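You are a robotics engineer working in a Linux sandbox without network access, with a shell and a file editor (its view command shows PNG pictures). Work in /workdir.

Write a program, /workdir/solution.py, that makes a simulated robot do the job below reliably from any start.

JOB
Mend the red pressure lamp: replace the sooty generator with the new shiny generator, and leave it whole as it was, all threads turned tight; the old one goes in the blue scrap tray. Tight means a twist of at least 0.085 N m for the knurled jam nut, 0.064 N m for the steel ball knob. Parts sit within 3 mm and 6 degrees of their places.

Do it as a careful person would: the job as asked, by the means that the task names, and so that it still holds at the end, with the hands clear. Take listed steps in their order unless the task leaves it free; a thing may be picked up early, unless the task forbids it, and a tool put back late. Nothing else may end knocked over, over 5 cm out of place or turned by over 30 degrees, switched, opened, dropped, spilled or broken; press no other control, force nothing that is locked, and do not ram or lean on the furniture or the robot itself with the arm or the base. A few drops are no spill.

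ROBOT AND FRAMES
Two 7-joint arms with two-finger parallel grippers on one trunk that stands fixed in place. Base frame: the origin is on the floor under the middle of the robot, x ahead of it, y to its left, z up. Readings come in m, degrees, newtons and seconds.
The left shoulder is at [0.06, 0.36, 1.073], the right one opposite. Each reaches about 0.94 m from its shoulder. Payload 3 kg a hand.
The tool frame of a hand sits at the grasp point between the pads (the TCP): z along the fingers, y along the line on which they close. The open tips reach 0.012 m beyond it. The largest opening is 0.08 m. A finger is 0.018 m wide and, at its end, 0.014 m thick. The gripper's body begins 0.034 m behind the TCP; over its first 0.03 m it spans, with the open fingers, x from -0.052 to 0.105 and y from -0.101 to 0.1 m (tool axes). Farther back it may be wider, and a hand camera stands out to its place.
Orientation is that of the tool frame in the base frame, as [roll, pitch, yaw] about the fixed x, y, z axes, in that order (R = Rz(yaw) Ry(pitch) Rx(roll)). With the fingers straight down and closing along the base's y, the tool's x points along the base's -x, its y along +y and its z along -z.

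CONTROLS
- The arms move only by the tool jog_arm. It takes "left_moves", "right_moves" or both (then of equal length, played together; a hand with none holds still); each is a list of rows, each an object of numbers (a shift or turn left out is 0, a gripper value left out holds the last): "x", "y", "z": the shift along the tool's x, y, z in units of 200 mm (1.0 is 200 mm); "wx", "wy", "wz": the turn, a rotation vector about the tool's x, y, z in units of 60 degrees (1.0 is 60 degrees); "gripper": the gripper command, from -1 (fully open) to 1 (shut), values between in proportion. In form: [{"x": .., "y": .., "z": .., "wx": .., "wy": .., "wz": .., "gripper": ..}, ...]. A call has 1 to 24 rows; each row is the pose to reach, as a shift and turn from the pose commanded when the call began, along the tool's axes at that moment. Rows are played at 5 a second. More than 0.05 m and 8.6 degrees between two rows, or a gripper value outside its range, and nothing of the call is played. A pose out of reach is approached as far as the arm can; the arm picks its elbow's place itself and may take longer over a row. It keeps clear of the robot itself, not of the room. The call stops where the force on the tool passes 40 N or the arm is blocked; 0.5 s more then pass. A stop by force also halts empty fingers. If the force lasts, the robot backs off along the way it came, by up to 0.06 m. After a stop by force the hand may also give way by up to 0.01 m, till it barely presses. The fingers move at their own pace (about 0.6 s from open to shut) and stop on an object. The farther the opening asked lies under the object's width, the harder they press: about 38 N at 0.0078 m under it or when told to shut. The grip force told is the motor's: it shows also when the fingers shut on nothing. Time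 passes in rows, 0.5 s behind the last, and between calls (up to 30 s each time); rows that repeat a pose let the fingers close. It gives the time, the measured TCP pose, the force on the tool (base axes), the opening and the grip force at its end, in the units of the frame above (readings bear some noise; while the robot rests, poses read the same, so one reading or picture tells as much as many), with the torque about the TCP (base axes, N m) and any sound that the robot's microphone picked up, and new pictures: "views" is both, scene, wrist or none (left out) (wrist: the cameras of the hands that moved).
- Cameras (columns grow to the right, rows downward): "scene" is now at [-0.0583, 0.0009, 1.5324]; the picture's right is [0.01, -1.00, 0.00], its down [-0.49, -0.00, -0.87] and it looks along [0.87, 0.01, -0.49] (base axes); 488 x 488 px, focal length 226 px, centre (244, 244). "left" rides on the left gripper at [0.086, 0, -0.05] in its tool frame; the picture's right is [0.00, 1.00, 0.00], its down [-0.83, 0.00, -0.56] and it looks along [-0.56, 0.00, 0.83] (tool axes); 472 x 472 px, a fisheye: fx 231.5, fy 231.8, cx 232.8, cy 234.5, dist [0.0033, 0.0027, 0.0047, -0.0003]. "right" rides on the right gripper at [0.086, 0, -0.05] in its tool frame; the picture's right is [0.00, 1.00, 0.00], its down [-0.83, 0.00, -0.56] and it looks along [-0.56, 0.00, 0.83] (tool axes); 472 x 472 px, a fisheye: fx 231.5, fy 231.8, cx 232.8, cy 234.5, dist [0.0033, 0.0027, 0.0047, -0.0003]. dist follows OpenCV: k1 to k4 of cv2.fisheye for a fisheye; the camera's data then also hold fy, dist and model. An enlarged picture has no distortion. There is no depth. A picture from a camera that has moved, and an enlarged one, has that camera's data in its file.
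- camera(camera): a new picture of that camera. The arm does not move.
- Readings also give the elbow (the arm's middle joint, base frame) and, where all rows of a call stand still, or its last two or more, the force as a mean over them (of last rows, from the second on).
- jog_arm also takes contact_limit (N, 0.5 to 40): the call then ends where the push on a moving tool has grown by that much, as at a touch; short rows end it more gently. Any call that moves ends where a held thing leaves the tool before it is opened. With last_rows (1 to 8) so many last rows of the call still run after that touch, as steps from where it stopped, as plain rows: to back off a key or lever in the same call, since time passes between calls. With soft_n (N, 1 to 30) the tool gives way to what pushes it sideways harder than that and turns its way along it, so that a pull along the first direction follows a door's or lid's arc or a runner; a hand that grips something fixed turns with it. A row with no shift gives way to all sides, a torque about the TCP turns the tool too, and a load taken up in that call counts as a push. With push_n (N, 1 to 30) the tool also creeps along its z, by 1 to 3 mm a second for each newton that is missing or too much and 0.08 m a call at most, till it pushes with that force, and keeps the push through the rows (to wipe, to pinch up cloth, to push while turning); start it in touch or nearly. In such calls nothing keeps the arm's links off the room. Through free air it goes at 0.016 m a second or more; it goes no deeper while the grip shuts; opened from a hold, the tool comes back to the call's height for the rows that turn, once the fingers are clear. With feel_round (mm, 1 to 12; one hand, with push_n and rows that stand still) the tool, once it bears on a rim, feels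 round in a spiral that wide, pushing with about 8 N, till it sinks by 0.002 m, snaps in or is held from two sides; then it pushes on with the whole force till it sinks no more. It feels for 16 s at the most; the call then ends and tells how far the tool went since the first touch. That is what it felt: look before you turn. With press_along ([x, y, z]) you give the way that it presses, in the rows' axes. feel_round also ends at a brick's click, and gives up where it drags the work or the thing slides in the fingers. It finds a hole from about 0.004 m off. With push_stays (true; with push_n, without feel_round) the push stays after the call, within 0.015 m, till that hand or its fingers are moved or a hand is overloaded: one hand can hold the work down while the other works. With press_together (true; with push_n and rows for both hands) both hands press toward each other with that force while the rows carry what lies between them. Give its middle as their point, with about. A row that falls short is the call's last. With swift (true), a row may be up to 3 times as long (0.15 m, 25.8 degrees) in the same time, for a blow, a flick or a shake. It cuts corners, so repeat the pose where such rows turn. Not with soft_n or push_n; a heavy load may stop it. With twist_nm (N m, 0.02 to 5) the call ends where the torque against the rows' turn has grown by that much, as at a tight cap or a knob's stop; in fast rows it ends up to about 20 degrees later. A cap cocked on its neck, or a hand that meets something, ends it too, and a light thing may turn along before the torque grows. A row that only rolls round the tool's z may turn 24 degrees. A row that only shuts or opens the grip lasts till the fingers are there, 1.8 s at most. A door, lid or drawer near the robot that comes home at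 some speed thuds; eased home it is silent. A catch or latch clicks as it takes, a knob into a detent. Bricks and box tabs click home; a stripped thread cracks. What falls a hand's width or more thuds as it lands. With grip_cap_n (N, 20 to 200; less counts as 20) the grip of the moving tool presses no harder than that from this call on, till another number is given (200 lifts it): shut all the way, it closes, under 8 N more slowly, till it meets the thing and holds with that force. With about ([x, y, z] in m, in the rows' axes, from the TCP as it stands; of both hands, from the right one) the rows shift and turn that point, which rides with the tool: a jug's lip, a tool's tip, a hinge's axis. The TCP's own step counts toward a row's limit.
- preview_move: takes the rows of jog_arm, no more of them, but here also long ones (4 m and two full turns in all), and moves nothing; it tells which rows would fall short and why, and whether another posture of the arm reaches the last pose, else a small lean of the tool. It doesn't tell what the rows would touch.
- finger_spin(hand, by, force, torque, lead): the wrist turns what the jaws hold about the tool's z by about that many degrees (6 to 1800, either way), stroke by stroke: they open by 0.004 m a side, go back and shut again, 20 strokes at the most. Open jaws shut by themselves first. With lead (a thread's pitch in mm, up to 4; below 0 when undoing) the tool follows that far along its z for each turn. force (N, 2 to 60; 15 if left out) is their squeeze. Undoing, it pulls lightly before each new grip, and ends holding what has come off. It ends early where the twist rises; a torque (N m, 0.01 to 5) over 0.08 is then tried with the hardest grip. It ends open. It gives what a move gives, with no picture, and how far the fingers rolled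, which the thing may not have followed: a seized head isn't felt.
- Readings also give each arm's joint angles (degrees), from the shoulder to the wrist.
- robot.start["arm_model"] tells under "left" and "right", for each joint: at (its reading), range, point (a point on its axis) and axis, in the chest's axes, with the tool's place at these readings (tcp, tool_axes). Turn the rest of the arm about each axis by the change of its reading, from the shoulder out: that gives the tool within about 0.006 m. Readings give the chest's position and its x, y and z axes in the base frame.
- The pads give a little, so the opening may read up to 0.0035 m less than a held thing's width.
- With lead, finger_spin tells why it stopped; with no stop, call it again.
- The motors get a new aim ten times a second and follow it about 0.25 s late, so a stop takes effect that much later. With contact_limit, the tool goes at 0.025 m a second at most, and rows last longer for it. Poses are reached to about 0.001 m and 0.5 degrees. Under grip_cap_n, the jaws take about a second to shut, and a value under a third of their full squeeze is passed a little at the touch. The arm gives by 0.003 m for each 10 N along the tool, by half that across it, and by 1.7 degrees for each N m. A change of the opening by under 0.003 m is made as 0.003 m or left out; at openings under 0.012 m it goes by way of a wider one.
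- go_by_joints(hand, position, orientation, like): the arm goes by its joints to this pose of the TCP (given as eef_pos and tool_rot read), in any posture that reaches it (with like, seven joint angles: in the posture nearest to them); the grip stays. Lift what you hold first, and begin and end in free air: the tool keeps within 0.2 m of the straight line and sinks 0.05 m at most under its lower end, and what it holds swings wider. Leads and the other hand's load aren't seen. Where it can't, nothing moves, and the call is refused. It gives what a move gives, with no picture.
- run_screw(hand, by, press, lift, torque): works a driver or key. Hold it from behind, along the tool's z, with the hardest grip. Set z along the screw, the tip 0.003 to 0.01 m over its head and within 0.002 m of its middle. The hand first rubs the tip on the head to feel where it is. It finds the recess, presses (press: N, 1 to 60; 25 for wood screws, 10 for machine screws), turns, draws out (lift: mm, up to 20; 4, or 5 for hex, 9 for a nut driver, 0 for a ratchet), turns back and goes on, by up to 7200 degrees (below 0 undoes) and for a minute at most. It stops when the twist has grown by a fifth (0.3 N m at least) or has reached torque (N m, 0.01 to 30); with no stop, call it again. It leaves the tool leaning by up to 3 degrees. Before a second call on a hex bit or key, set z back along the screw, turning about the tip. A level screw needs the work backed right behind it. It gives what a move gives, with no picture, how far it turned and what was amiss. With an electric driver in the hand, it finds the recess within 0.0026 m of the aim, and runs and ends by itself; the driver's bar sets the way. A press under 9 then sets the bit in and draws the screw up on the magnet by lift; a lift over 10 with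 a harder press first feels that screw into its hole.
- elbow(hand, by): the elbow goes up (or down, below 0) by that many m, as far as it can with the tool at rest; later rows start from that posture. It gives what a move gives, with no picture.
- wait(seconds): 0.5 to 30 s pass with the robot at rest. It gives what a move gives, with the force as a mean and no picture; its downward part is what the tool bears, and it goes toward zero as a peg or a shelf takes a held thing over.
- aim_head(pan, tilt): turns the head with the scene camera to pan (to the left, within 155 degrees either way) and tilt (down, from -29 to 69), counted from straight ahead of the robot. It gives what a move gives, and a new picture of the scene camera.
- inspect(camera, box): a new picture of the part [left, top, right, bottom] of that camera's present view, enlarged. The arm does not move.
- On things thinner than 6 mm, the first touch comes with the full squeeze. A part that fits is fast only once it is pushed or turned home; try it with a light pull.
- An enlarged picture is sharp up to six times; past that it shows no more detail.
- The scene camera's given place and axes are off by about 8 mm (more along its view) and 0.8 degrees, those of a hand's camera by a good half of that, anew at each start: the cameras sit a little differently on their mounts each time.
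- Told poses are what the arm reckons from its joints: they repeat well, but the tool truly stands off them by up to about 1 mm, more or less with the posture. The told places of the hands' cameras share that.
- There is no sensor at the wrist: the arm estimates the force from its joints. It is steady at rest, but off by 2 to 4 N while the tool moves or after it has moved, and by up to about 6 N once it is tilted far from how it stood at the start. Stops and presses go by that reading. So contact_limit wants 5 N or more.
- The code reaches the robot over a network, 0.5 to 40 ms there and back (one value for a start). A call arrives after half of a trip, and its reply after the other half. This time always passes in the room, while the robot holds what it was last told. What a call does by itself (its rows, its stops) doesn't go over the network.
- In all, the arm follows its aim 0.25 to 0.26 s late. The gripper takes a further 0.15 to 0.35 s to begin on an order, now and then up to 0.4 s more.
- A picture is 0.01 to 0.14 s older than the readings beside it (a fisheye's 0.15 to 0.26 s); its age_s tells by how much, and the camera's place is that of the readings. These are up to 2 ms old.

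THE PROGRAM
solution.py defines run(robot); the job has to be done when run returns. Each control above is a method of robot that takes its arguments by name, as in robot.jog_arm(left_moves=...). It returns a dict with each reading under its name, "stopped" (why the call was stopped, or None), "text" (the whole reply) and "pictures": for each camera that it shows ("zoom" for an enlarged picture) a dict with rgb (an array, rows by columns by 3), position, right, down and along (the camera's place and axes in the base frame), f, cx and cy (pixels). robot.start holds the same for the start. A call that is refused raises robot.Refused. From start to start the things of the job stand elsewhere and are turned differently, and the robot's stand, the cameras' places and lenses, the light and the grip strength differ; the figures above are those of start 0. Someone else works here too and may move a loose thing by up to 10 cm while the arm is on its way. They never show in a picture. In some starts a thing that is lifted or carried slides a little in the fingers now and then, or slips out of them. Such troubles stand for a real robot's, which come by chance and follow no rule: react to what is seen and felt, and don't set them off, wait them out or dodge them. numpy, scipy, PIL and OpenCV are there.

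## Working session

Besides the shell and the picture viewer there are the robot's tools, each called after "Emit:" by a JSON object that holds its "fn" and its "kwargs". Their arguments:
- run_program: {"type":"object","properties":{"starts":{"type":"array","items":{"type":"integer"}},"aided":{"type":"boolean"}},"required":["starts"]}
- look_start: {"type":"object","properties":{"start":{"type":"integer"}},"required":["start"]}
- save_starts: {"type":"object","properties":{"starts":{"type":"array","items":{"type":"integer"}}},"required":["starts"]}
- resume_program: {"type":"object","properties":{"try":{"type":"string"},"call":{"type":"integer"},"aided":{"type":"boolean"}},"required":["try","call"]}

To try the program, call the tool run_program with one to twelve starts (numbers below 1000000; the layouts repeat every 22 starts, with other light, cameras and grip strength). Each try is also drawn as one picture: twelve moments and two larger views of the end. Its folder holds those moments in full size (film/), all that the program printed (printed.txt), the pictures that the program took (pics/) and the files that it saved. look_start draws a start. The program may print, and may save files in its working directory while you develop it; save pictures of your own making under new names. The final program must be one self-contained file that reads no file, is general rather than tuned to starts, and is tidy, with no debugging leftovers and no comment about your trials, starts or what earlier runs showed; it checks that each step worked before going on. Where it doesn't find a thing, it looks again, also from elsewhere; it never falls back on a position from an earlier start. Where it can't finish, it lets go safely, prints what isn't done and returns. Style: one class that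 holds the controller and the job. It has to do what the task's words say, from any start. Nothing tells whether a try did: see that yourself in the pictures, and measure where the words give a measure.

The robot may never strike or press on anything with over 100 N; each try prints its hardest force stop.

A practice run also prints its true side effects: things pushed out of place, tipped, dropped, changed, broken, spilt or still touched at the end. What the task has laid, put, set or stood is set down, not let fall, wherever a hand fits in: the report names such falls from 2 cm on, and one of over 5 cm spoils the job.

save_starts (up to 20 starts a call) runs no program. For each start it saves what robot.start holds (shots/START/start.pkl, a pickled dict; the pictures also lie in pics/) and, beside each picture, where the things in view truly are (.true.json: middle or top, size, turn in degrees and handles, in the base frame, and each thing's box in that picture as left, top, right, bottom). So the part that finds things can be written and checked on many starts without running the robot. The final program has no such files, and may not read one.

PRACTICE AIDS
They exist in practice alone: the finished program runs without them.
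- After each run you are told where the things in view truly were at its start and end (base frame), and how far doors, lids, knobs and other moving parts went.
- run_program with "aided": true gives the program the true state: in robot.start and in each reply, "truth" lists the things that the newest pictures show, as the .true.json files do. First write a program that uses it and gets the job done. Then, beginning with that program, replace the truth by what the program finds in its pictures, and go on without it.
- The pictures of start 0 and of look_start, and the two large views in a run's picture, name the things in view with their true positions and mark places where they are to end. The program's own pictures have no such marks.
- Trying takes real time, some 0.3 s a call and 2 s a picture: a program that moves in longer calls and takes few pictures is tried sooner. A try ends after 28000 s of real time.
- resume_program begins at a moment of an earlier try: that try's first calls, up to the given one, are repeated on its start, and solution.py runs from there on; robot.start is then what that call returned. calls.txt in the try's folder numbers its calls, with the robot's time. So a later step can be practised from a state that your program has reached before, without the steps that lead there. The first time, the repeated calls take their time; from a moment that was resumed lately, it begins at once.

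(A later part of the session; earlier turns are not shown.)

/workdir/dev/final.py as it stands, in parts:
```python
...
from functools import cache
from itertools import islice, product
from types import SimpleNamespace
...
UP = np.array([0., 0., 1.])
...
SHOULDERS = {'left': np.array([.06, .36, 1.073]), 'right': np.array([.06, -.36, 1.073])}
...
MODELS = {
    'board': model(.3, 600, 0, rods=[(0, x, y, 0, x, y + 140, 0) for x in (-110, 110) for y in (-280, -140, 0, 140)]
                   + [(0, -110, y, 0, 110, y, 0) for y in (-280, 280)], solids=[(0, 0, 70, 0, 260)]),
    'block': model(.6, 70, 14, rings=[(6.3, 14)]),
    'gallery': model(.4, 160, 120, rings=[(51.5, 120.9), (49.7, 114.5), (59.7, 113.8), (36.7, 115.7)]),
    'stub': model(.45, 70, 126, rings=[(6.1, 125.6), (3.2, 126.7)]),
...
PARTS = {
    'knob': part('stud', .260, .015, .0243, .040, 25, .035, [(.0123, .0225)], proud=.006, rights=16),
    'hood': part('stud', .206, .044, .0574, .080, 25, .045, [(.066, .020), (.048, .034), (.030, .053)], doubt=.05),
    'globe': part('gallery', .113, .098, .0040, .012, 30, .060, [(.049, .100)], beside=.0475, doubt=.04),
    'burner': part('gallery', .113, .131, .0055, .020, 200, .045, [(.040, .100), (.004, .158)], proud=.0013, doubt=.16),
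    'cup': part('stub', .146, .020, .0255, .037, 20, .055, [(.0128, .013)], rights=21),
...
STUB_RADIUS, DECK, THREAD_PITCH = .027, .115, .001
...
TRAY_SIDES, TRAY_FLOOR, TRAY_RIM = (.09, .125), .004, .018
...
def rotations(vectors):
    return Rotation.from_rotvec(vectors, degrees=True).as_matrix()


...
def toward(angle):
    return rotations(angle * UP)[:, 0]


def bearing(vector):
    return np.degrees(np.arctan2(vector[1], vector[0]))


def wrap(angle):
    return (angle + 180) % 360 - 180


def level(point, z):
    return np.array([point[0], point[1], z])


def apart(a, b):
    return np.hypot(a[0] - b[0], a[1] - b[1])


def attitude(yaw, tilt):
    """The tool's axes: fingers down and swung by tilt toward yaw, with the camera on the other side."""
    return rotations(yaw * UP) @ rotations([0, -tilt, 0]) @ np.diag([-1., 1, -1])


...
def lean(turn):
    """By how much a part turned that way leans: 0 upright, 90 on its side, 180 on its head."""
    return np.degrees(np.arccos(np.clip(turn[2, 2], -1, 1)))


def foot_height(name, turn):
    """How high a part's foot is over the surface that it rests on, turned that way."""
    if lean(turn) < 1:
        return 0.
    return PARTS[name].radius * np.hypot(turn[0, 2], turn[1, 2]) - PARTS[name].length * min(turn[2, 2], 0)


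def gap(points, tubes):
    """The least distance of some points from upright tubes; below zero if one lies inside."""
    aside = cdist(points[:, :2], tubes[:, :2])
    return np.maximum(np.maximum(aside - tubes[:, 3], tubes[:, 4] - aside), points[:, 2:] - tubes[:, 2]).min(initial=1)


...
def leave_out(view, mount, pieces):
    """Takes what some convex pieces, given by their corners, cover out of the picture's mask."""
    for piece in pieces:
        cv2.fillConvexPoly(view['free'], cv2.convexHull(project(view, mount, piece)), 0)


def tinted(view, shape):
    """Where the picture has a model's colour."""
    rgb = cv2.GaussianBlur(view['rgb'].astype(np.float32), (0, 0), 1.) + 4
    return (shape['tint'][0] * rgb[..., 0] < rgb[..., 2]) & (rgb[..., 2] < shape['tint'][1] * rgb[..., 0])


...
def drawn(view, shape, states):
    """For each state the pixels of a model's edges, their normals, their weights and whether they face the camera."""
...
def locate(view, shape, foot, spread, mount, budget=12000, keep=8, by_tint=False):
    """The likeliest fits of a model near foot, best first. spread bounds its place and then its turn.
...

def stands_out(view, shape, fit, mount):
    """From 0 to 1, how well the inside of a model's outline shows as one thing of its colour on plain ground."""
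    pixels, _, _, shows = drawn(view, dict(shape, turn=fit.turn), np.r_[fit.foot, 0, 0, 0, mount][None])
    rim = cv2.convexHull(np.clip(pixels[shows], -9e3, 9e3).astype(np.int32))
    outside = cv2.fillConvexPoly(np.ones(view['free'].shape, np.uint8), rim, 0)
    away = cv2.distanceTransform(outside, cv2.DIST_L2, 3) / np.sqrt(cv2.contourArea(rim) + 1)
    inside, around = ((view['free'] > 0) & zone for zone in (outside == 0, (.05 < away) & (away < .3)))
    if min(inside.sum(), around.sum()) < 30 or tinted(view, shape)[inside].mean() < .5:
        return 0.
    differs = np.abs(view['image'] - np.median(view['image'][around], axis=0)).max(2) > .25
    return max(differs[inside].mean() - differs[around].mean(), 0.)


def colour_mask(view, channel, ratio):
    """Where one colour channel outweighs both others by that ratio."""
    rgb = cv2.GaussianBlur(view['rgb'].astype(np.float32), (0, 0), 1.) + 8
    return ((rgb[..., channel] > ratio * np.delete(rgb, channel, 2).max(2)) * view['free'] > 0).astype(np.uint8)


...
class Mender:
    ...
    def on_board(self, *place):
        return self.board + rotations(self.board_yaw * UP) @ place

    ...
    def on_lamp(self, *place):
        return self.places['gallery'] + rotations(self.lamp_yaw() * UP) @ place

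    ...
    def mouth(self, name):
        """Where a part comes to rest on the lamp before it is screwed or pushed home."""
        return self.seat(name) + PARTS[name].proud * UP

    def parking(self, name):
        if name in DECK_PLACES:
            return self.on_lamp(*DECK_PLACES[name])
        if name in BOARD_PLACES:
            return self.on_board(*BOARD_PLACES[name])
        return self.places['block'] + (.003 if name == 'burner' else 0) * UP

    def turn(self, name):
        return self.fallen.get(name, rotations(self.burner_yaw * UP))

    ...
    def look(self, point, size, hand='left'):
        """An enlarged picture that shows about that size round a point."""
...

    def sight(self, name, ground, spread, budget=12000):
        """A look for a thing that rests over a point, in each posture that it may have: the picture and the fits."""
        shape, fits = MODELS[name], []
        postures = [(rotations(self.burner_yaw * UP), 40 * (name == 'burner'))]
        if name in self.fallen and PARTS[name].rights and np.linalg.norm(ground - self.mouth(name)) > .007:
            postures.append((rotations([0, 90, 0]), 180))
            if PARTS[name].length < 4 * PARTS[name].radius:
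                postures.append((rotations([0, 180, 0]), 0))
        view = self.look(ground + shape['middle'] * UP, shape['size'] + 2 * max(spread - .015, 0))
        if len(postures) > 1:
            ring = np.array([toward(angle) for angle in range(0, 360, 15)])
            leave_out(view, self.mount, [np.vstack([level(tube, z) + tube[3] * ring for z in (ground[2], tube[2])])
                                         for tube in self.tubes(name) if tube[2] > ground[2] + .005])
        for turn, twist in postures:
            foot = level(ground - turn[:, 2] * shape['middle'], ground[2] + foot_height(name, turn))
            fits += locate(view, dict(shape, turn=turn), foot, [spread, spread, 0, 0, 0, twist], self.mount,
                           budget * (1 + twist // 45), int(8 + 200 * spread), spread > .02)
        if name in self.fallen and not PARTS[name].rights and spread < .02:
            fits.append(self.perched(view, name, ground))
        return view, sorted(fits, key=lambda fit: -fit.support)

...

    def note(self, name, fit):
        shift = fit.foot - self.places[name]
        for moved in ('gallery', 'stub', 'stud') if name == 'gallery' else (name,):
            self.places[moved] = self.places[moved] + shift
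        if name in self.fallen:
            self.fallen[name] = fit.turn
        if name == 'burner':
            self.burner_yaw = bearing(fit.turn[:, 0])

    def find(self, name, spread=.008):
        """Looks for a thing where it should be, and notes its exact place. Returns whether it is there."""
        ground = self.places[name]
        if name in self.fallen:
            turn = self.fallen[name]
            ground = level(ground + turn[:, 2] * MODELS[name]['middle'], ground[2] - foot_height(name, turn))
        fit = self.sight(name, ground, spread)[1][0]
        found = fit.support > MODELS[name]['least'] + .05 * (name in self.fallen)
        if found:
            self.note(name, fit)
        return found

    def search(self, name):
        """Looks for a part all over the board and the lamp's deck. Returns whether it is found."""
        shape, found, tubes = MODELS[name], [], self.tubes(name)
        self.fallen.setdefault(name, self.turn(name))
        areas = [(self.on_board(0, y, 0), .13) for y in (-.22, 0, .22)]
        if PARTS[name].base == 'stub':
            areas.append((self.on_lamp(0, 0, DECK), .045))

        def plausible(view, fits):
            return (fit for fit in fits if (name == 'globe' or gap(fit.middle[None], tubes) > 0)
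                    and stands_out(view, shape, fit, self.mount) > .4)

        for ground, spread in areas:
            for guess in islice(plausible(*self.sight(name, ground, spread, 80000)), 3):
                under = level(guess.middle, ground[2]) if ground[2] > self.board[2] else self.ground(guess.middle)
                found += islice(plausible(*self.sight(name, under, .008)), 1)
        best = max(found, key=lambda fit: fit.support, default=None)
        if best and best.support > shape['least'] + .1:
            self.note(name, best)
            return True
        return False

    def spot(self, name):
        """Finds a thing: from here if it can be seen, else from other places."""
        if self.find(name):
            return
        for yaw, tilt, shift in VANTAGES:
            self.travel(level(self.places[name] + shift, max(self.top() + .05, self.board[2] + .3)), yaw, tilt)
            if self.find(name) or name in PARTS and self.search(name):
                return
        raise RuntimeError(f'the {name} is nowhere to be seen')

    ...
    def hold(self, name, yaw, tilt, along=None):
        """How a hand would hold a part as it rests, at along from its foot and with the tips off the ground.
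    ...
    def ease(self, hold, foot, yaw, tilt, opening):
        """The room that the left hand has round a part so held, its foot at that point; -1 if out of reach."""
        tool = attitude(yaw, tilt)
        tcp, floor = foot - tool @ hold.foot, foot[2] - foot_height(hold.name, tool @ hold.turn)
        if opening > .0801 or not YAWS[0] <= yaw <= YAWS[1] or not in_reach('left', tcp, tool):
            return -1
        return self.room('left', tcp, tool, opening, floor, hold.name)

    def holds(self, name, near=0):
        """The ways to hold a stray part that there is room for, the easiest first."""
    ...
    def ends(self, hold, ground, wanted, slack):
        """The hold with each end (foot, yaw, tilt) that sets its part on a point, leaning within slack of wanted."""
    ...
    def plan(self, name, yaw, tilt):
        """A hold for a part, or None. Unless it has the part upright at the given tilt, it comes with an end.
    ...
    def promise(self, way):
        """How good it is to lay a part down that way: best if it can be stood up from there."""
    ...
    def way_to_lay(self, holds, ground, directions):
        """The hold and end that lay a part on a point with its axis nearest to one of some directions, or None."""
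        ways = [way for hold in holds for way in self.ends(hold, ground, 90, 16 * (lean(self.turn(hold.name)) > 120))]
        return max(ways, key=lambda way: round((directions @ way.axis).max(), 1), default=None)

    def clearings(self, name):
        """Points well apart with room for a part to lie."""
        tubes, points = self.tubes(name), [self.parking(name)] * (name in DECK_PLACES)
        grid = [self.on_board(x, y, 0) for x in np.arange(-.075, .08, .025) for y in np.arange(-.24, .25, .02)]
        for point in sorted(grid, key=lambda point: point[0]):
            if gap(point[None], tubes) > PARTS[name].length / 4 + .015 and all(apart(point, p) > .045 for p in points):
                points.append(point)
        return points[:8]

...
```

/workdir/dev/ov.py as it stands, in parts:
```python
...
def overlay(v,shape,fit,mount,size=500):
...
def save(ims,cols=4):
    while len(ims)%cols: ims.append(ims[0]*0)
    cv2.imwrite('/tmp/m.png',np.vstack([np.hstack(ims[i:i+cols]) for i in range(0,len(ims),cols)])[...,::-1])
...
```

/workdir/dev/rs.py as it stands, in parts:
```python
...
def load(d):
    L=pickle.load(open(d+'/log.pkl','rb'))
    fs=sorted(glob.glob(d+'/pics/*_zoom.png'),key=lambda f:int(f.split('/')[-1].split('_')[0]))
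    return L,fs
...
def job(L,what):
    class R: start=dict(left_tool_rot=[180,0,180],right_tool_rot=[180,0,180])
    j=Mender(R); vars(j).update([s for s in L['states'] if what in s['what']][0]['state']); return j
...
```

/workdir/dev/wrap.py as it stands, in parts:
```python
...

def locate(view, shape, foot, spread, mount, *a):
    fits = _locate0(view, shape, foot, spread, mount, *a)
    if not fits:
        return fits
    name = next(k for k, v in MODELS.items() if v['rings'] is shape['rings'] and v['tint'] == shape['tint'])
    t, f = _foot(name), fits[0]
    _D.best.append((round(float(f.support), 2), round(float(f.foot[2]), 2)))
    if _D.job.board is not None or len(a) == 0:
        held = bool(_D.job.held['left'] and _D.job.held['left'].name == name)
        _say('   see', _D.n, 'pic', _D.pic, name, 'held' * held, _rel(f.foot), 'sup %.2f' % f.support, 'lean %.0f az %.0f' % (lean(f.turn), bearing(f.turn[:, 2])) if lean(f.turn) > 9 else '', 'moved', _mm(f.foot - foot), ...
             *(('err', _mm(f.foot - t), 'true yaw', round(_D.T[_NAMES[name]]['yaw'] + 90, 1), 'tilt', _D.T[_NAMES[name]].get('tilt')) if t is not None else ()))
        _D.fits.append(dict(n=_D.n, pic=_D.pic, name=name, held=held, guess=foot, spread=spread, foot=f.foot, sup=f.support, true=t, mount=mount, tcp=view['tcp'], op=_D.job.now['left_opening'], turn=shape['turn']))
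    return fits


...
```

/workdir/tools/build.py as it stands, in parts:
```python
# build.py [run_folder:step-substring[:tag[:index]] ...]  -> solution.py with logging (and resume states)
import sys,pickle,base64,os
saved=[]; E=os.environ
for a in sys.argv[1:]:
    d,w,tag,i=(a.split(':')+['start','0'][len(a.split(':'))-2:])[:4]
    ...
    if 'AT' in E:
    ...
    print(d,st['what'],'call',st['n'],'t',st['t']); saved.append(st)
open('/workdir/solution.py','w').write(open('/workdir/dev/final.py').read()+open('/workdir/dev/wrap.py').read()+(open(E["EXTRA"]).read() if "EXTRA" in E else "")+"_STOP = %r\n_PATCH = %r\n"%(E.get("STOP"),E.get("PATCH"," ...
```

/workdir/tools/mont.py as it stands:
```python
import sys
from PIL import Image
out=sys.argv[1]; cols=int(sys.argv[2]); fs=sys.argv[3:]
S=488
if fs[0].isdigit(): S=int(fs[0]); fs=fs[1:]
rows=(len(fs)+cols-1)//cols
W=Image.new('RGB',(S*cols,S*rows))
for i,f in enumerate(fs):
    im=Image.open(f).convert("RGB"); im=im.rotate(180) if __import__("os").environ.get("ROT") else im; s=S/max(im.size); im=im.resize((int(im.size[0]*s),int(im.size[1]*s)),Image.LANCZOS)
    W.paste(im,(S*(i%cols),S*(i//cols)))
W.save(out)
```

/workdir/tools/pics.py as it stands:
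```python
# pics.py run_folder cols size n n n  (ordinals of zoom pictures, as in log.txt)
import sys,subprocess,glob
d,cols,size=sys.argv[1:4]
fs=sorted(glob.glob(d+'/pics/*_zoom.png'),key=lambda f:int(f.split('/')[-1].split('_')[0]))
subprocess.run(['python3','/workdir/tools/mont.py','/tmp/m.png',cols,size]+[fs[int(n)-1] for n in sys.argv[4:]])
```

```bash
cd /workdir; python3 - <<'E'
p='dev/final.py'; s=open(p).read()
def rep(a,b):
    global s
    assert s.count(a)==1,(s.count(a),a)
    s=s.replace(a,b)
a=s.index('def stands_out('); b=s.index('def colour_mask(')
s=s[:a]+'''def looks_right(view, shape, fit, mount):
    """Whether a fit has the model's colour inside its outline and, if toppled, stands out from plain ground."""
    pixels, _, _, shows = drawn(view, dict(shape, turn=fit.turn), np.r_[fit.foot, 0, 0, 0, mount][None])
    rim = cv2.convexHull(np.clip(pixels[shows], -9e3, 9e3).astype(np.int32))
    outside = cv2.fillConvexPoly(np.ones(view['free'].shape, np.uint8), rim, 0)
    away = cv2.distanceTransform(outside, cv2.DIST_L2, 3) / np.sqrt(cv2.contourArea(rim) + 1)
    inside, around = ((view['free'] > 0) & zone for zone in (outside == 0, (.05 < away) & (away < .3)))
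    if min(inside.sum(), around.sum()) < 30 or tinted(view, shape)[inside].mean() < .5:
        return False
    differs = np.abs(view['image'] - np.median(view['image'][around], axis=0)).max(2) > .25
    return lean(fit.turn) < 25 or differs[inside].mean() - differs[around].mean() > .62


'''+s[b:]
a=s.index('    def sight('); b=s.index('    def note(')
s=s[:a]+'''    def rest(self, view, name, ground, spread, turn, twist):
        """The fits of a thing that rests over a point, turned that way give or take a twist about the upright."""
        shape, wide = dict(MODELS[name], turn=turn), spread > .02
        foot = level(ground - turn[:, 2] * shape['middle'], ground[2] + foot_height(name, turn))
        return locate(view, shape, foot, [spread, spread, 0, 0, 0, twist], self.mount,
                      (80000 if wide else 12000) * (1 + twist // 45), int(8 + 200 * spread), wide)

    def perch(self, view, name, ground):
        """The fit of a part that has come down askew on a rim, told as an upright one that is gripped alike."""
        part, upright = PARTS[name], rotations(self.burner_yaw * UP)
        fit = SimpleNamespace(foot=ground + .004 * UP, turn=upright)
        for spread in ([.018, .018, .008, 10, 10], [.004, .004, .004, 5, 5]):
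            fit = locate(view, dict(MODELS[name], turn=fit.turn), fit.foot, spread, self.mount, 60000, 16)[0]
        fit.foot += part.grip * (fit.turn[:, 2] - UP)
        fit.turn, fit.support = upright, fit.support - part.doubt
        return fit

    def topple(self, view, name, ground, spread):
        """The fits of a small part that has come down among the other things: upright, on its side or on its head."""
        part, tubes = PARTS[name], self.tubes(name)
        ring = np.array([toward(angle) for angle in range(0, 360, 15)])
        leave_out(view, self.mount, [np.vstack([level(tube, z) + tube[3] * ring for z in (ground[2], tube[2])])
                                     for tube in tubes if tube[2] > ground[2] + .005])
        postures = [(0, 0), (90, 180)] + [(180, 0)] * (part.length < 4 * part.radius)
        fits = [fit for angle, twist in postures
                for fit in self.rest(view, name, ground, spread, rotations([0, angle, 0]), twist)]
        for fit in fits:
            # A part on its side shows fewer of its edges.
            fit.support += .12 * (60 < lean(fit.turn) < 120)
        return [fit for fit in fits if gap(fit.middle[None], tubes) > 0
                and looks_right(view, MODELS[name], fit, self.mount)]

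    def sight(self, name, ground, spread):
        """Looks for a thing over a point. Returns its fits in each posture that it may have, best first."""
        shape, fallen = MODELS[name], name in self.fallen
        view = self.look(ground + shape['middle'] * UP, shape['size'] + 2 * max(spread - .015, 0))
        if fallen and PARTS[name].rights and np.linalg.norm(ground - self.mouth(name)) > .007:
            fits = self.topple(view, name, ground, spread)
        else:
            fits = self.rest(view, name, ground, spread, rotations(self.burner_yaw * UP), 40 * (name == 'burner'))
        if fallen and not PARTS[name].rights and spread < .02:
            fits.append(self.perch(view, name, ground))
        return sorted(fits, key=lambda fit: -fit.support)

'''+s[b:]
rep('''        fit = self.sight(name, ground, spread)[1][0]
        found = fit.support > MODELS[name]['least'] + .05 * (name in self.fallen)
        if found:
            self.note(name, fit)
        return found
''','''        return self.accept(name, self.sight(name, ground, spread), .05 * (name in self.fallen))
''')
a=s.index('    def note('); b=s.index('    def find(')
s=s[:a]+'''    def accept(self, name, fits, margin):
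        """Notes the best of some fits as a thing's place if its support is enough by a margin. Returns whether."""
        fit = max(fits, key=lambda fit: fit.support, default=None)
        if not fit or fit.support <= MODELS[name]['least'] + margin:
            return False
        shift = fit.foot - self.places[name]
        for moved in ('gallery', 'stub', 'stud') if name == 'gallery' else (name,):
            self.places[moved] = self.places[moved] + shift
        if name in self.fallen:
            self.fallen[name] = fit.turn
        if name == 'burner':
            self.burner_yaw = bearing(fit.turn[:, 0])
        return True

'''+s[b:]
a=s.index('    def search('); b=s.index('    def spot(')
s=s[:a]+'''    def search(self, name):
        """Looks for a part all over the board and the lamp's deck. Returns whether it is found."""
        self.fallen.setdefault(name, self.turn(name))
        areas = [(self.on_board(0, y, 0), .13) for y in (-.22, 0, .22)]
        if PARTS[name].base == 'stub':
            areas.append((self.on_lamp(0, 0, DECK), .045))
        fits = []
        for ground, spread in areas:
            for guess in self.sight(name, ground, spread)[:3]:
                under = level(guess.middle, ground[2]) if ground[2] > self.board[2] else self.ground(guess.middle)
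                fits += self.sight(name, under, .008)
        return self.accept(name, fits, .1)

'''+s[b:]
rep('from itertools import islice, product','from itertools import product')
open(p,'w').write(s)
E
cat > dev/lost.py <<'E'
from rs import *
np.set_printoptions(suppress=True)
CASES={'n18':('047_start18','nut','tighten the jam'),'n11':('043_start11','nut','unscrew the jam'),'g16':('043_start16','old generator','scrap the'),
       'k0':('043_start0','knob','take off the knob'),'k1':('043_start1','knob','take off the knob'),'k2':('043_start2','knob','tighten the knob'),'gl':('045_start33','globe','take off the globe')}
def case(c):
    d,name,what=CASES[c]; L,fs=load('runs/'+d); j=job(L,what); j.held=dict(left=None,right=None); j.fallen={name:np.eye(3)}
    if c=='n11': j.places['cup']=j.parking('cup')
    if c=='n18': j.tray=SimpleNamespace(middle=np.array([.732,-.108,.85]),yaw=-174+90)
    return L,fs,j,name
if __name__=='__main__':
  for c in sys.argv[1:]:
    L,fs,j,name=case(c); seen=set(); out=[]
    for r in L['fits']:
        if r['name']!=name or r['held'] or r['pic'] in seen or r['pic']<min(q['pic'] for q in L['fits'] if q['name']==name and q['spread'][0]>.02)-2: continue
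        seen.add(r['pic'])
        if len(seen)>(26 if c!='gl' else 14): break
        v=view(L,fs,r['pic']); j.look=lambda *a:v
        g=r['guess']; deck=g[2]>j.board[2]+.05; g=level(g,j.board[2]+deck*DECK)
        fits=j.sight(name,g,r['spread'][0])
        if fits and fits[0].support>MODELS[name]['least']+.05:
            f=fits[0]; out.append('%d%s %s l%d a%d s%.2f'%(r['pic'],'W'*(r['spread'][0]>.02),np.round((f.foot+f.turn[:,2]*PARTS[name].length/2-j.board)*1000).astype(int).tolist(),round(lean(f.turn)),bearing(f.turn[:,2]),f.support))
    print(c,'; '.join(out))
E
OMP_NUM_THREADS=1 python3 dev/lost.py n18 g16 k0 k1 > /tmp/a.txt & OMP_NUM_THREADS=1 python3 dev/lost.py n11 k2 gl > /tmp/b.txt; wait; cat /tmp/a.txt /tmp/b.txt
```

```text
n18 3W [-27, -120, 10] l90 a56 s0.77; 4 [-26, -120, 10] l90 a56 s0.65; 5 [-27, -120, 10] l90 a-123 s0.61; 6 [-26, -120, 10] l90 a56 s0.62; 7W [-26, -120, 10] l90 a56 s0.72; 8 [-26, -120, 10] l90 a56 s0.64; 9 [-26, -120, 10] l90 a56 s0.64; 10 [-26, -120, 10] l90 a56 s0.62; 17W [-27, -121, 10] l90 a56 s0.80; 18 [-27, -121, 10] l90 a56 s0.70; 19 [-27, -120, 10] l90 a56 s0.71; 20 [-27, -121, 10] l90 a-124 s0.60; 21W [-27, -120, 10] l90 a56 s0.73; 22 [-27, -121, 10] l90 a56 s0.71; 23 [-27, -121, 10] l90 a55 s0.69; 24 [-27, -121, 10] l90 a55 s0.68
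g16 44W [-33, -92, 4] l90 a-35 s0.88; 45 [-33, -92, 4] l90 a-35 s0.71; 46 [-33, -92, 4] l90 a-35 s0.72; 48W [-32, -92, 4] l90 a144 s0.50; 49 [-33, -92, 4] l90 a-35 s0.72; 50 [-33, -92, 4] l90 a-35 s0.72
k0 28W [-122, -113, 11] l0 a0 s0.44
k1 25W [-121, 142, 11] l0 a0 s0.51
n11 48W [-4, -39, 125] l90 a97 s0.65; 49 [-6, -39, 125] l90 a100 s0.64; 50 [-6, -39, 125] l90 a100 s0.65; 51 [-6, -39, 125] l90 a100 s0.62; 59W [-4, -40, 125] l90 a100 s0.54; 64W [9, -104, 10] l90 a-172 s0.65; 65 [9, -104, 10] l90 a-170 s0.63
k2 127W [-119, -86, 11] l0 a0 s0.45
gl 23 [-10, 0, 170] l0 a0 s0.78; 24 [-10, 0, 170] l0 a0 s0.65
```

```bash
cd /workdir; sed -i "s/^def locate(view, shape, foot, spread, mount, \*a):/def locate(view, shape, foot, spread, mount, *a):/" dev/wrap.py; AT=353 STOP="fit the cup" PATCH="job.aims['left']=(-110,-45); job.at_rest=False; job.tray=SimpleNamespace(middle=np.array([.732,-.108,.85]),yaw=-84); del job.strays, job.undone; job.fallen={'nut':np.eye(3)}" python3 tools/build.py "runs/041_start18:tighten the jam"; cat > tools/lg.sh <<'E'
#!/bin/bash
# lg.sh run_folder [first_line last_line]: the log without the fits of weak support
grep -v "^   see.* sup \(-\|0\.[0-3]\|0\.4[0-4]\)" runs/$1/log.txt | sed -e 's/ q \[[^]]*\]//' -e 's/ moved \[[^]]*\]//' -e "s/{'contact_limit': \([0-9]*\)}/c\1/" -e "s/{'grip_cap_n': \([0-9]*\)}/g\1/" -e 's/ jog_//' -e 's/\.[0-9]\([],]\)/\1/g' -e 's/STOP stopped in row/STOP/' | cut -c1-150 | sed -n "${2:-1},${3:-80}p"
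E
chmod +x tools/lg.sh
```

```text
runs/041_start18 tighten the jam nut call 353 t 713.7
```

Emit:
{"fn": "resume_program", "kwargs": {"try": "041_start18", "call": 353, "aided": true}}

```text
start 18: the program ran to its end; ended at 1154 s after 326 calls; force stops 0; side effects: none; picture: runs/048_start18/film.png
truly, at the start (base frame, m): shiny generator middle [0.695, -0.025, 0.877], turned -90.0 degrees; preheater cup middle [0.728, 0.11, 0.984], turned -90.0 degrees; dusty glass globe middle [0.755, 0.11, 0.995], turned -90.0 degrees; red enamel hood middle [0.755, 0.11, 1.064], turned -90.0 degrees; knurled jam nut middle [0.728, 0.11, 0.963], turned -90.0 degrees; tarnished burner middle [0.742, 0.11, 1.024], turned -90.0 degrees; steel ball knob middle [0.755, 0.11, 1.103], turned -90.0 degrees; sooty generator middle [0.728, 0.11, 0.989], turned -90.0 degrees; scrap top [0.732, -0.108, 0.836], turned -174.0 degrees
truly, at the end (base frame, m): shiny generator middle [0.729, 0.11, 0.989], turned -90.0 degrees; preheater cup middle [0.783, 0.116, 0.954], turned -57.0 degrees; dusty glass globe middle [0.81, 0.269, 0.882], turned -97.0 degrees; red enamel hood middle [0.707, 0.329, 0.858], turned -119.0 degrees; knurled jam nut middle [0.752, 0.086, 0.958], turned -103.0 degrees; tarnished burner middle [0.797, 0.269, 0.914], turned -90.0 degrees; steel ball knob middle [0.666, 0.214, 0.843], turned -165.0 degrees; sooty generator middle [0.731, -0.108, 0.84], turned -78.0 degrees; scrap top [0.732, -0.105, 0.836], turned -174.0 degrees; red lamp fount middle [0.755, 0.113, 0.896], turned -82.0 degrees; repair board middle [0.755, 0.11, 0.833], turned -90.0 degrees; filler cap middle [0.963, 0.147, 0.968], turned -90.0 degrees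; blue scrap tray middle [0.732, -0.105, 0.843], turned -174.0 degrees; looped generator tube middle [1.03, 0.146, 1.069], turned -90.0 degrees
truly, parts that move: generator jam nut turns from 0 (shut) to 1440 (open) degrees: 0 at the start, 0 to 0 on the way, 0 at the end; fuel valve wheel turns from 0 (shut) to 180 (open) degrees: 0 at the start, 0 to 0 on the way, 0 at the end; pump plunger slides from 0 (shut) to 90 (open) mm: 0 at the start, 0 to 0 on the way, 0 at the end
   (call 413)
Trying to tighten the jam nut: the nut does not stay in one place
   (call 497)
Trying to tighten the jam nut: the nut does not go into its place
   (call 556)
Trying to tighten the jam nut: the nut does not go into its place
   (call 615)
Trying to tighten the jam nut: the nut does not go into its place
Not done: tighten the jam nut, fit the cup, fit the burner, fit the globe, fit the hood, tighten the knob
calls 679 t 1153.6
```

```bash
cd /workdir; tools/lg.sh 048_start18 1 400 | awk '/^   see/{ if($4==p) next; p=$4 } {print}' | sed -e 's/err \[[^]]*\] //' | grep -v "^   see 3[67]" | sed -n 1,100p | cut -c1-125
```

```text
===== tighten the jam nut call 353 cpu 0
356 717.9 l 3  [10, -27, 299] -110 F [0, 0, -1] op 30.7 0 
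357 719.6 l 6  [-80, -56, 300] -150 F [0, 0, 1] op 30.7 0 
358 720.4 l 1  [-78, -56, 300] -150 F [0, 0, 1] op 30.7 0 
371 744.5 l 24  [-31, -102, 292] 34 F [-1, 1, 1] op 36.6 0 
372 746.0 l 5  [-22, -113, 289] 71 F [-2, -1, 0] op 36.6 0 
373 747.5 l 5  [-22, -113, 91] 71 F [0, 1, 1] op 36.6 0 
376 752.6 l 6  [-22, -114, 300] 71 F [0, 0, 0] op 36.6 0 
377 757.9 l 24  [-106, -154, 299] -112 F [-1, 0, 0] op 36.6 0 
378 759.4 l 5  [-125, -162, 299] -150 F [0, 0, 1] op 36.6 0 
379 760.1 l 1  [-124, -162, 300] -150 F [0, 0, 1] op 36.6 0 
   see 381 pic 14 nut  [-18, -107, 10] sup 0.65 lean 90 az -124  true yaw 56.0 tilt 90
382 765.9 l 4  [-27, -119, 292] -124 F [1, 0, 2] op 30.7 0 
383 767.7 l 6  [-25, -120, 89] -124 F [0, 0, 0] op 30.7 0 
   see 385 pic 15 nut  [-34, -132, 10] sup 0.66 lean 90 az 57  true yaw 56.0 tilt 90
386 774.4 l 6  [-25, -118, 289] -124 F [0, 0, -1] op 30.7 0 
387 779.7 l 24  [-22, -114, 290] 44 F [0, 0, 2] op 36.6 0 
388 781.3 l 4  [-22, -113, 290] 72 F [0, 0, 2] op 36.6 0 
389 783.0 l 6  [-22, -113, 90] 72 F [0, 0, 1] op 36.6 0 
   see 391 pic 16 nut  [-34, -132, 10] sup 0.59 lean 90 az 57  true yaw 56.0 tilt 90
392 788.1 l 6  [-22, -112, 299] 72 F [-1, 0, 0] op 36.6 0 
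393 793.6 l 24  [-107, -154, 300] -112 F [0, 0, 0] op 36.6 0 
394 795.1 l 5  [-125, -163, 299] -150 F [0, -1, 1] op 36.6 0 
395 795.8 l 1  [-124, -161, 300] -150 F [0, -1, 0] op 36.6 0 
   see 397 pic 17 nut  [-18, -107, 10] sup 0.67 lean 90 az -124  true yaw 56.0 tilt 90
398 802.3 l 4  [-26, -120, 290] -124 F [0, 0, 1] op 30.7 0 
399 804.0 l 5  [-27, -119, 91] -124 F [-1, 0, 0] op 30.7 0 
   see 401 pic 18 nut  [-34, -132, 10] sup 0.66 lean 90 az 57  true yaw 56.0 tilt 90
402 810.8 l 5  [-26, -119, 290] -124 F [-1, 1, 0] op 30.7 0 
403 816.2 l 24  [-23, -114, 289] 44 F [0, 1, 1] op 36.6 0 
404 817.5 l 4  [-22, -112, 290] 72 F [-1, 0, 0] op 36.6 0 
405 819.2 l 5  [-22, -113, 90] 72 F [0, 0, 1] op 36.6 0 
   see 407 pic 19 nut  [-18, -107, 10] sup 0.61 lean 90 az -123  true yaw 56.0 tilt 90
408 824.4 l 6  [-20, -112, 300] 72 F [0, 1, 0] op 36.6 0 
409 829.9 l 24  [-107, -154, 299] -112 F [-1, -1, 0] op 36.6 0 
410 831.4 l 5  [-125, -162, 299] -150 F [1, -1, 1] op 36.6 0 
411 832.1 l 1  [-124, -162, 300] -150 F [0, 0, 1] op 36.6 0 
   see 413 pic 20 nut  [-18, -107, 10] sup 0.68 lean 90 az -124  true yaw 56.0 tilt 90
TROUBLE RuntimeError('the nut does not stay in one place')
   see 414 pic 21 nut  [-18, -107, 10] sup 0.64 lean 90 az -124  true yaw 56.0 tilt 90
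415 840.2 l 4  [-27, -120, 288] -124 F [-1, 0, 0] op 30.7 0 
416 841.8 l 5  [-26, -119, 91] -124 F [-1, 0, 0] op 30.7 0 
   see 418 pic 22 nut  [-5, -142, 10] sup 0.49 lean 90 az 148  true yaw 56.0 tilt 90
419 848.5 l 5  [-26, -119, 290] -124 F [0, 0, 0] op 30.7 0 
420 853.9 l 24  [-23, -115, 290] 44 F [-1, -1, 0] op 36.6 0 
421 855.1 l 4  [-22, -113, 289] 72 F [0, 0, 0] op 36.6 0 
422 856.8 l 5  [-23, -114, 89] 72 F [0, 0, 1] op 36.6 0 
   see 424 pic 23 nut  [-35, -132, 10] sup 0.64 lean 90 az 57  true yaw 56.0 tilt 90
425 862.0 l 6  [-22, -115, 300] 72 F [0, 0, 0] op 36.6 0 
426 867.3 l 24  [-107, -155, 299] -111 F [0, 0, 0] op 36.6 0 
427 868.8 l 5  [-125, -164, 300] -150 F [1, 0, 1] op 36.6 0 
428 869.5 l 1  [-125, -162, 300] -150 F [0, 0, 1] op 36.6 0 
   see 430 pic 24 nut  [-18, -107, 10] sup 0.66 lean 90 az -124  true yaw 56.0 tilt 90
431 875.9 l 4  [-26, -120, 290] -124 F [0, 0, 1] op 30.7 0 
432 877.4 l 5  [-27, -120, 93] -124 F [-1, 0, 1] op 30.7 0 
   see 434 pic 25 nut  [-5, -141, 10] sup 0.48 lean 90 az 148  true yaw 56.0 tilt 90
435 881.7 l 1  [-27, -120, 71] -124 F [0, 0, 0] op 30.7 0 
436 884.2 l 2 c7 [-26, -120, 21] -124 F [0, 0, 0] op 30.7 0 
437 884.9 l 1  [-26, -119, 21] -124 F [0, 0, 0] op 30.7 0 
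438 886.2 l 1 g30 [-26, -119, 21] -124 F [-1, 0, 0] op 20.1 28 
439 888.1 l 7 c12 [-27, -119, 51] -124 F [-1, 0, -1] op 20.1 27 
440 891.8 l 16  [-26, -118, 278] -124 F [0, -1, -1] op 20.1 28 
443 895.5 l 9  [-24, -200, 279] 166 F [0, 1, 1] op 20.1 28 
444 905.1 l 6 c8 [-24, -201, 51] 166 F [-1, 0, 2] op 20.1 27 
447 907.1 l 1 c10 [-23, -200, 50] 166 F [-1, 0, 2] op 20.1 28 
448 908.8 l 6 c6 [-23, -200, 29] 166 F [-1, -1, 2] op 20.1 27 
449 910.5 l 8 c5 [-23, -200, 25] 166 F [-1, -1, 1] op 20.1 28 STOP 6 (left hand): the force on the tool changed by as much as
452 912.9 l 3  [-23, -199, 51] 166 F [0, -1, 1] op 20.1 27 
453 913.6 l 1 c8 [-23, -200, 51] 166 F [0, -1, 1] op 20.1 28 
   see 455 pic 29 nut held [-9, -203, 40] sup 0.47 lean 89 az 166  true yaw -13.0 tilt 90
456 915.6 l 1 c10 [-23, -200, 52] 166 F [0, -1, 1] op 20.1 27 
457 917.3 l 6 c6 [-24, -199, 29] 166 F [0, 0, 3] op 20.1 28 
458 918.9 l 8 c5 [-24, -200, 26] 166 F [-1, 0, 3] op 20.1 28 STOP 5 (left hand): the force on the tool changed by as much as 
461 921.2 l 3  [-23, -200, 51] 166 F [-1, 0, 1] op 20.1 28 
462 921.9 l 1 c8 [-23, -200, 51] 166 F [-1, 0, 2] op 20.1 28 
465 923.9 l 1 c10 [-22, -199, 50] 167 F [-2, 0, 1] op 20.1 27 
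466 925.9 l 6 c6 [-22, -200, 30] 166 F [-1, 0, 2] op 20.1 28 
467 927.5 l 8 c5 [-21, -201, 26] 166 F [0, 0, 2] op 20.1 28 STOP 6 (left hand): the force on the tool changed by as much as w
470 929.9 l 3  [-22, -200, 51] 166 F [0, 0, 0] op 20.1 28 
471 930.6 l 1 c8 [-23, -200, 52] 166 F [0, 0, 1] op 20.1 28 
   see 473 pic 33 nut held [-8, -204, 41] sup 0.47 lean 89 az 166  true yaw -13.0 tilt 90
474 932.6 l 1 c10 [-25, -200, 50] 166 F [0, 0, 1] op 20.1 28 
475 934.4 l 6 c6 [-25, -200, 30] 166 F [1, 0, 2] op 20.1 27 
476 935.9 l 8 c5 [-25, -200, 26] 166 F [1, -1, 3] op 20.1 28 STOP 5 (left hand): the force on the tool changed by as much as 
479 938.3 l 3  [-25, -200, 51] 166 F [1, 0, 1] op 20.1 28 
480 939.0 l 1 c8 [-23, -200, 51] 166 F [1, -1, 1] op 20.1 28 
   see 482 pic 35 nut held [-9, -203, 41] sup 0.45 lean 88 az 166  true yaw -13.0 tilt 90
483 941.0 l 1 c10 [-24, -198, 51] 166 F [1, -1, 0] op 20.1 28 
484 942.7 l 6 c6 [-23, -199, 29] 166 F [1, -1, 1] op 20.1 28 
485 944.2 l 8 c5 [-23, -199, 26] 166 F [0, -1, 2] op 20.1 28 STOP 5 (left hand): the force on the tool changed by as much as 
488 946.5 l 3  [-23, -198, 50] 166 F [0, -1, 1] op 20.1 28 
489 947.2 l 1 c8 [-24, -200, 52] 166 F [0, -1, 2] op 20.1 28 
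   see 491 pic 37 nut held [-9, -203, 41] sup 0.45 lean 88 az 166  true yaw -13.0 tilt 90
492 949.2 l 1 c10 [-23, -201, 50] 166 F [0, 0, 2] op 20.1 27 
493 950.9 l 6 c6 [-23, -201, 29] 166 F [0, 0, 1] op 20.1 28 
494 952.5 l 8 c5 [-23, -201, 26] 167 F [0, 0, 2] op 20.1 24 STOP 5 (left hand): the force on the tool changed by as much as w
497 954.8 l 3  [-23, -201, 50] 166 F [0, 0, 1] op 20.1 24 
TROUBLE RuntimeError('the nut does not go into its place')
498 956.5 l 6 c12 [-23, -201, 81] 166 F [0, 0, 1] op 20.1 25 
499 959.8 l 14  [-23, -201, 278] 166 F [-1, -1, 1] op 20.1 25 
```

```bash
cd /workdir; cat > /tmp/h48.py <<'E'
import sys; sys.path.insert(0,'/workdir/dev')
from ov import *
np.set_printoptions(suppress=True)
L,fs=load('runs/048_start18'); j=job(L,'tighten the jam'); ims=[]; name='nut'; sh=MODELS[name]
def so(view,shape,fit,mount):
    pixels, _, _, shows = drawn(view, dict(shape, turn=fit.turn), np.r_[fit.foot, 0, 0, 0, mount][None])
    rim = cv2.convexHull(np.clip(pixels[shows], -9e3, 9e3).astype(np.int32))
    outside = cv2.fillConvexPoly(np.ones(view['free'].shape, np.uint8), rim, 0)
    away = cv2.distanceTransform(outside, cv2.DIST_L2, 3) / np.sqrt(cv2.contourArea(rim) + 1)
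    inside, around = ((view['free'] > 0) & zone for zone in (outside == 0, (.05 < away) & (away < .3)))
    differs = np.abs(view['image'] - np.median(view['image'][around], axis=0)).max(2) > .25
    return tinted(view, shape)[inside].mean(), differs[inside].mean(), differs[around].mean()
for pic in (13,15,16,18,19,22,23,25):
    v=view(L,fs,pic); g=j.on_board(-.027,-.12,0); j.topple(v,name,g,.008)
    fits=j.rest(v,name,g,.012,rotations([0,90,0]),180)
    a=max((f for f in fits if abs(wrap(bearing(f.turn[:,2])-56))<10),key=lambda f:f.support,default=None); b=max((f for f in fits if abs(wrap(bearing(f.turn[:,2])+124))<10),key=lambda f:f.support,default=None)
    print(pic,a and (round(float(a.support),2),np.round(so(v,sh,a,j.mount),2)),b and round(float(b.support),2))
    if pic in (13,15,22,23): ims.append(overlay(v,sh,a or fits[0],j.mount,380))
save(ims)
Q=rotations(56*UP)@rotations([0,90,0]); j.fallen[name]=Q; j.places[name]=j.board+[-.035,-.1324,.0104]
for h in j.holds(name): print('hold',round(h.yaw),h.tilt,np.round(h.foot*1000),np.round(h.turn[:,2],2),[(round(w.end[1]),w.end[2]) for w in j.ends(h,j.parking(name),0,16)])
h=j.hold(name,-124,0,.023)
for tilt in (-75,-80,-85,-90): print(tilt,[(y,round(1000*j.ease(h,j.parking(name)+foot_height(name,attitude(y,tilt)@h.turn)*UP,y,tilt,h.opening))) for y in range(-190,-80,15)])
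E
OMP_NUM_THREADS=1 python3 /tmp/h48.py
```

```text
13 (0.62, array([0.97, 0.95, 0.49])) 0.63
15 (0.66, array([0.99, 0.94, 0.14])) None
16 (0.64, array([0.98, 0.96, 0.52])) 0.59
18 (0.66, array([0.99, 0.95, 0.16])) 0.47
19 (0.64, array([0.97, 0.95, 0.51])) 0.6
22 (0.64, array([1.  , 0.95, 0.13])) 0.43
23 (0.64, array([0.98, 0.96, 0.51])) 0.62
25 (0.65, array([0.99, 0.94, 0.15])) 0.44
hold 71 15 [25.  0.  3.] [-0.97 -0.    0.26] []
hold 56 15 [17. -0.  5.] [-0.97  0.    0.26] []
hold 41 25 [25. -0. -0.] [-0.91  0.    0.42] []
hold -124 -35 [-19.   0.   0.] [0.82 0.   0.57] []
hold -109 -35 [-25.  -0.  -4.] [0.82 0.   0.57] []
-75 [(-190, -11), (-175, -5), (-160, -2), (-145, -2), (-130, 5), (-115, 8), (-100, -1000), (-85, -1000)]
-80 [(-190, -14), (-175, -7), (-160, -3), (-145, -2), (-130, 5), (-115, 8), (-100, -1000), (-85, -1000)]
-85 [(-190, -17), (-175, -11), (-160, -3), (-145, 0), (-130, 4), (-115, 8), (-100, -1000), (-85, -1000)]
-90 [(-190, -19), (-175, -15), (-160, -3), (-145, -1), (-130, 4), (-115, 4), (-100, -1000), (-85, -1000)]
```

View /tmp/m.png

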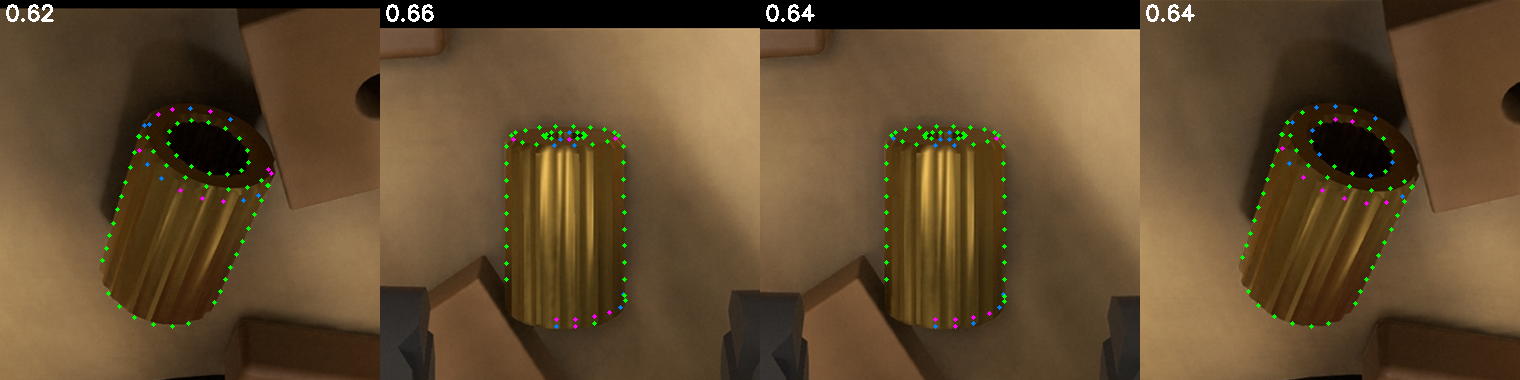

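```bash
cd /workdir; python3 - <<'E'
p='dev/final.py'; s=open(p).read()
def rep(a,b):
    global s
    assert s.count(a)==1,(s.count(a),a)
    s=s.replace(a,b)
rep('''    differs = np.abs(view['image'] - np.median(view['image'][around], axis=0)).max(2) > .25
''','''    red, _, blue = np.moveaxis(view['image'] - np.median(view['image'][around], axis=0), 2, 0)
    differs = (np.abs(blue - red) > .2) | (np.abs(red) > .8)
''')
rep('''        for point in sorted(grid, key=lambda point: point[0]):
            if gap(point[None], tubes) > PARTS[name].length / 4 + .015 and all(apart(point, p) > .045 for p in points):
                points.append(point)
''','''        grid = [point for point in grid if not self.tray or apart(point, self.tray.middle) > TRAY_SIDES[1] / 2]
        for point in sorted(grid, key=lambda point: point[0]):
            if gap(point[None], tubes) > PARTS[name].length / 4 + .015 and all(apart(point, p) > .045 for p in points):
                points.append(point)
''')
open(p,'w').write(s)
E
cat > /tmp/pl.py <<'E'
import sys; sys.path.insert(0,'/workdir/dev')
from rs import *
import collections
name,what,N=sys.argv[1],sys.argv[2],int(sys.argv[3]); rng=np.random.default_rng(0); C=collections.Counter(); P=PARTS[name]
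runs=[d for d in sorted(glob.glob('runs/045_*')) if '33' not in d]
while sum(C.values())<N:
    L,fs=load(runs[rng.integers(len(runs))]); j=job(L,what); tubes=j.tubes(name)
    mid=j.on_board(rng.uniform(-.1,.1),rng.uniform(-.17,-.05),P.radius); Q=rotations(rng.uniform(0,360)*UP)@rotations([0,90,0])
    if gap(mid+np.outer(np.linspace(-.5,.5,7),Q[:,2])*P.length,tubes)<P.radius*.7 or apart(mid,j.tray.middle)<.06: continue
    j.fallen[name]=Q; j.places[name]=mid-Q[:,2]*P.length/2
    hs=j.holds(name); h=j.plan(name,-120,-45)
    k='nohold' if not hs else 'noway' if not h else 'stand' if h.axis[2]>.8 else 'lay+' if j.promise(h)[0] else 'lay-'
    C[k]+=1
    if k=='lay+': C2=np.round((h.end[0]-j.board)*1000).astype(int); print(C2.tolist(),round(h.end[1]),h.end[2],end='; ')
print(name,dict(C))
E
(OMP_NUM_THREADS=1 python3 dev/lost.py n18 g16 k1 n11 | cut -c1-420;  OMP_NUM_THREADS=1 python3 /tmp/pl.py "new generator" "fit the new" 20) > /tmp/a.txt & time OMP_NUM_THREADS=1 python3 /tmp/pl.py nut "tighten the jam" 30; wait; cat /tmp/a.txt
```

```text
[-72, -255, 10] 9 15; [-9, -172, 10] -127 -45; [-77, -66, 10] -170 -45; [-60, -242, 10] -95 15; [-62, -233, 10] -155 15; nut {'lay+': 5, 'nohold': 16, 'stand': 5, 'lay-': 2, 'noway': 2}
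n18 3W [-27, -120, 10] l90 a56 s0.77; 4 [-26, -120, 10] l90 a56 s0.65; 5 [-27, -120, 10] l90 a-123 s0.61; 6 [-26, -120, 10] l90 a56 s0.62; 7W [-26, -120, 10] l90 a56 s0.72; 8 [-26, -120, 10] l90 a56 s0.64; 9 [-26, -120, 10] l90 a56 s0.64; 10 [-26, -120, 10] l90 a56 s0.62; 17W [-27, -121, 10] l90 a56 s0.80; 18 [-27, -121, 10] l90 a56 s0.70; 19 [-27, -120, 10] l90 a56 s0.71; 20 [-27, -121, 10] l90 a-124 s0.60; 21W [-27
g16 44W [37, -145, 41] l0 a0 s0.49; 45 [-33, -92, 4] l90 a-35 s0.71; 46 [-33, -92, 4] l90 a-35 s0.72; 49 [-33, -92, 4] l90 a-35 s0.72; 50 [-33, -92, 4] l90 a-35 s0.72
k1 25W [-121, 142, 11] l0 a0 s0.51
n11 48W [-4, -39, 125] l90 a97 s0.65; 49 [-6, -39, 125] l90 a100 s0.64; 50 [-6, -39, 125] l90 a100 s0.65; 51 [-6, -39, 125] l90 a100 s0.62; 59W [-4, -40, 125] l90 a100 s0.54; 64W [9, -104, 10] l90 a-172 s0.65; 65 [9, -104, 10] l90 a-170 s0.63
[-36, -185, 4] -159 0; [-105, -227, 4] -139 -35; [-102, -230, 4] -133 -50; [-49, -168, 4] 51 -20; new generator {'lay+': 4, 'nohold': 11, 'lay-': 2, 'stand': 3}
real	0m55.835s
user	0m39.463s
sys	0m15.870s
```

```bash
cd /workdir; cat > /tmp/h48.py <<'E'
import sys; sys.path.insert(0,'/workdir/dev')
from lost import *
def show(j,name,mid,az,z=0):
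    Q=rotations(az*UP)@rotations([0,90,0]); j.fallen[name]=Q; P=PARTS[name]
    j.places[name]=j.board+[*mid,z+P.radius]-Q[:,2]*P.length/2
    hs=j.holds(name); print(name,mid,az,[(round(h.yaw),h.tilt,round(h.width*1000)) for h in hs]); return hs
L,fs,j,name=case('n18'); hs=show(j,name,(-.027,-.12),56)
armward = toward(bearing(SHOULDERS['left'] - j.board))
for g in j.clearings(name):
    w=j.way_to_lay(hs,g,[armward]); print(np.round((g-j.board)*1000), w and (round(w.yaw),w.tilt,round(w.end[1]),w.end[2],round(bearing(w.axis)),j.promise(w)))
L,fs,j,name=case('g16'); print(j.board,j.tray); hs=show(j,name,(-.033,-.092),-35)
L,fs,j,name=case('n11'); hs=show(j,name,(-.005,-.039),100,.115); hs=show(j,name,(.009,-.104),-172)
E
OMP_NUM_THREADS=1 python3 /tmp/h48.py; python3 tools/pics.py runs/043_start16 2 500 44 45 >/dev/null; cp /tmp/m.png /tmp/m1.png; python3 tools/pics.py runs/043_start11 2 500 48 64 >/dev/null; python3 -c "
import cv2,numpy as np
cv2.imwrite('/tmp/m.png',cv2.resize(np.hstack([cv2.imread('/tmp/m1.png'),cv2.imread('/tmp/m.png')]),None,fx=.75,fy=.75))"
```

```text
nut (-0.027, -0.12) 56 [(71, 15, 20), (56, 15, 20), (41, 25, 20), (-109, -35, 20), (-124, -35, 20)]
[ 11. -26. 115.] None
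[-75. -80.   0.] (56, 15, 52, 15, 52, (False, 7))
[-26. 120.   0.] None
[   1. -100.    0.] None
[ 49. 240.   0.] None
[ 50. -80.   0.] None
[  51. -140.    0.] None
[  51. -200.    0.] (-109, -35, -176, -35, 4, (False, 6))
[0.75497846 0.05910205 0.83270193] namespace(misfit=np.float64(0.006503958404064175), middle=array([ 0.8098138 , -0.15262005,  0.85070193]), yaw=90.04734153673053, covered=np.float64(0.0))
old generator (-0.033, -0.092) -35 []
nut (-0.005, -0.039) 100 [(-95, -50, 20), (-95, -45, 20)]
nut (0.009, -0.104) -172 []
```

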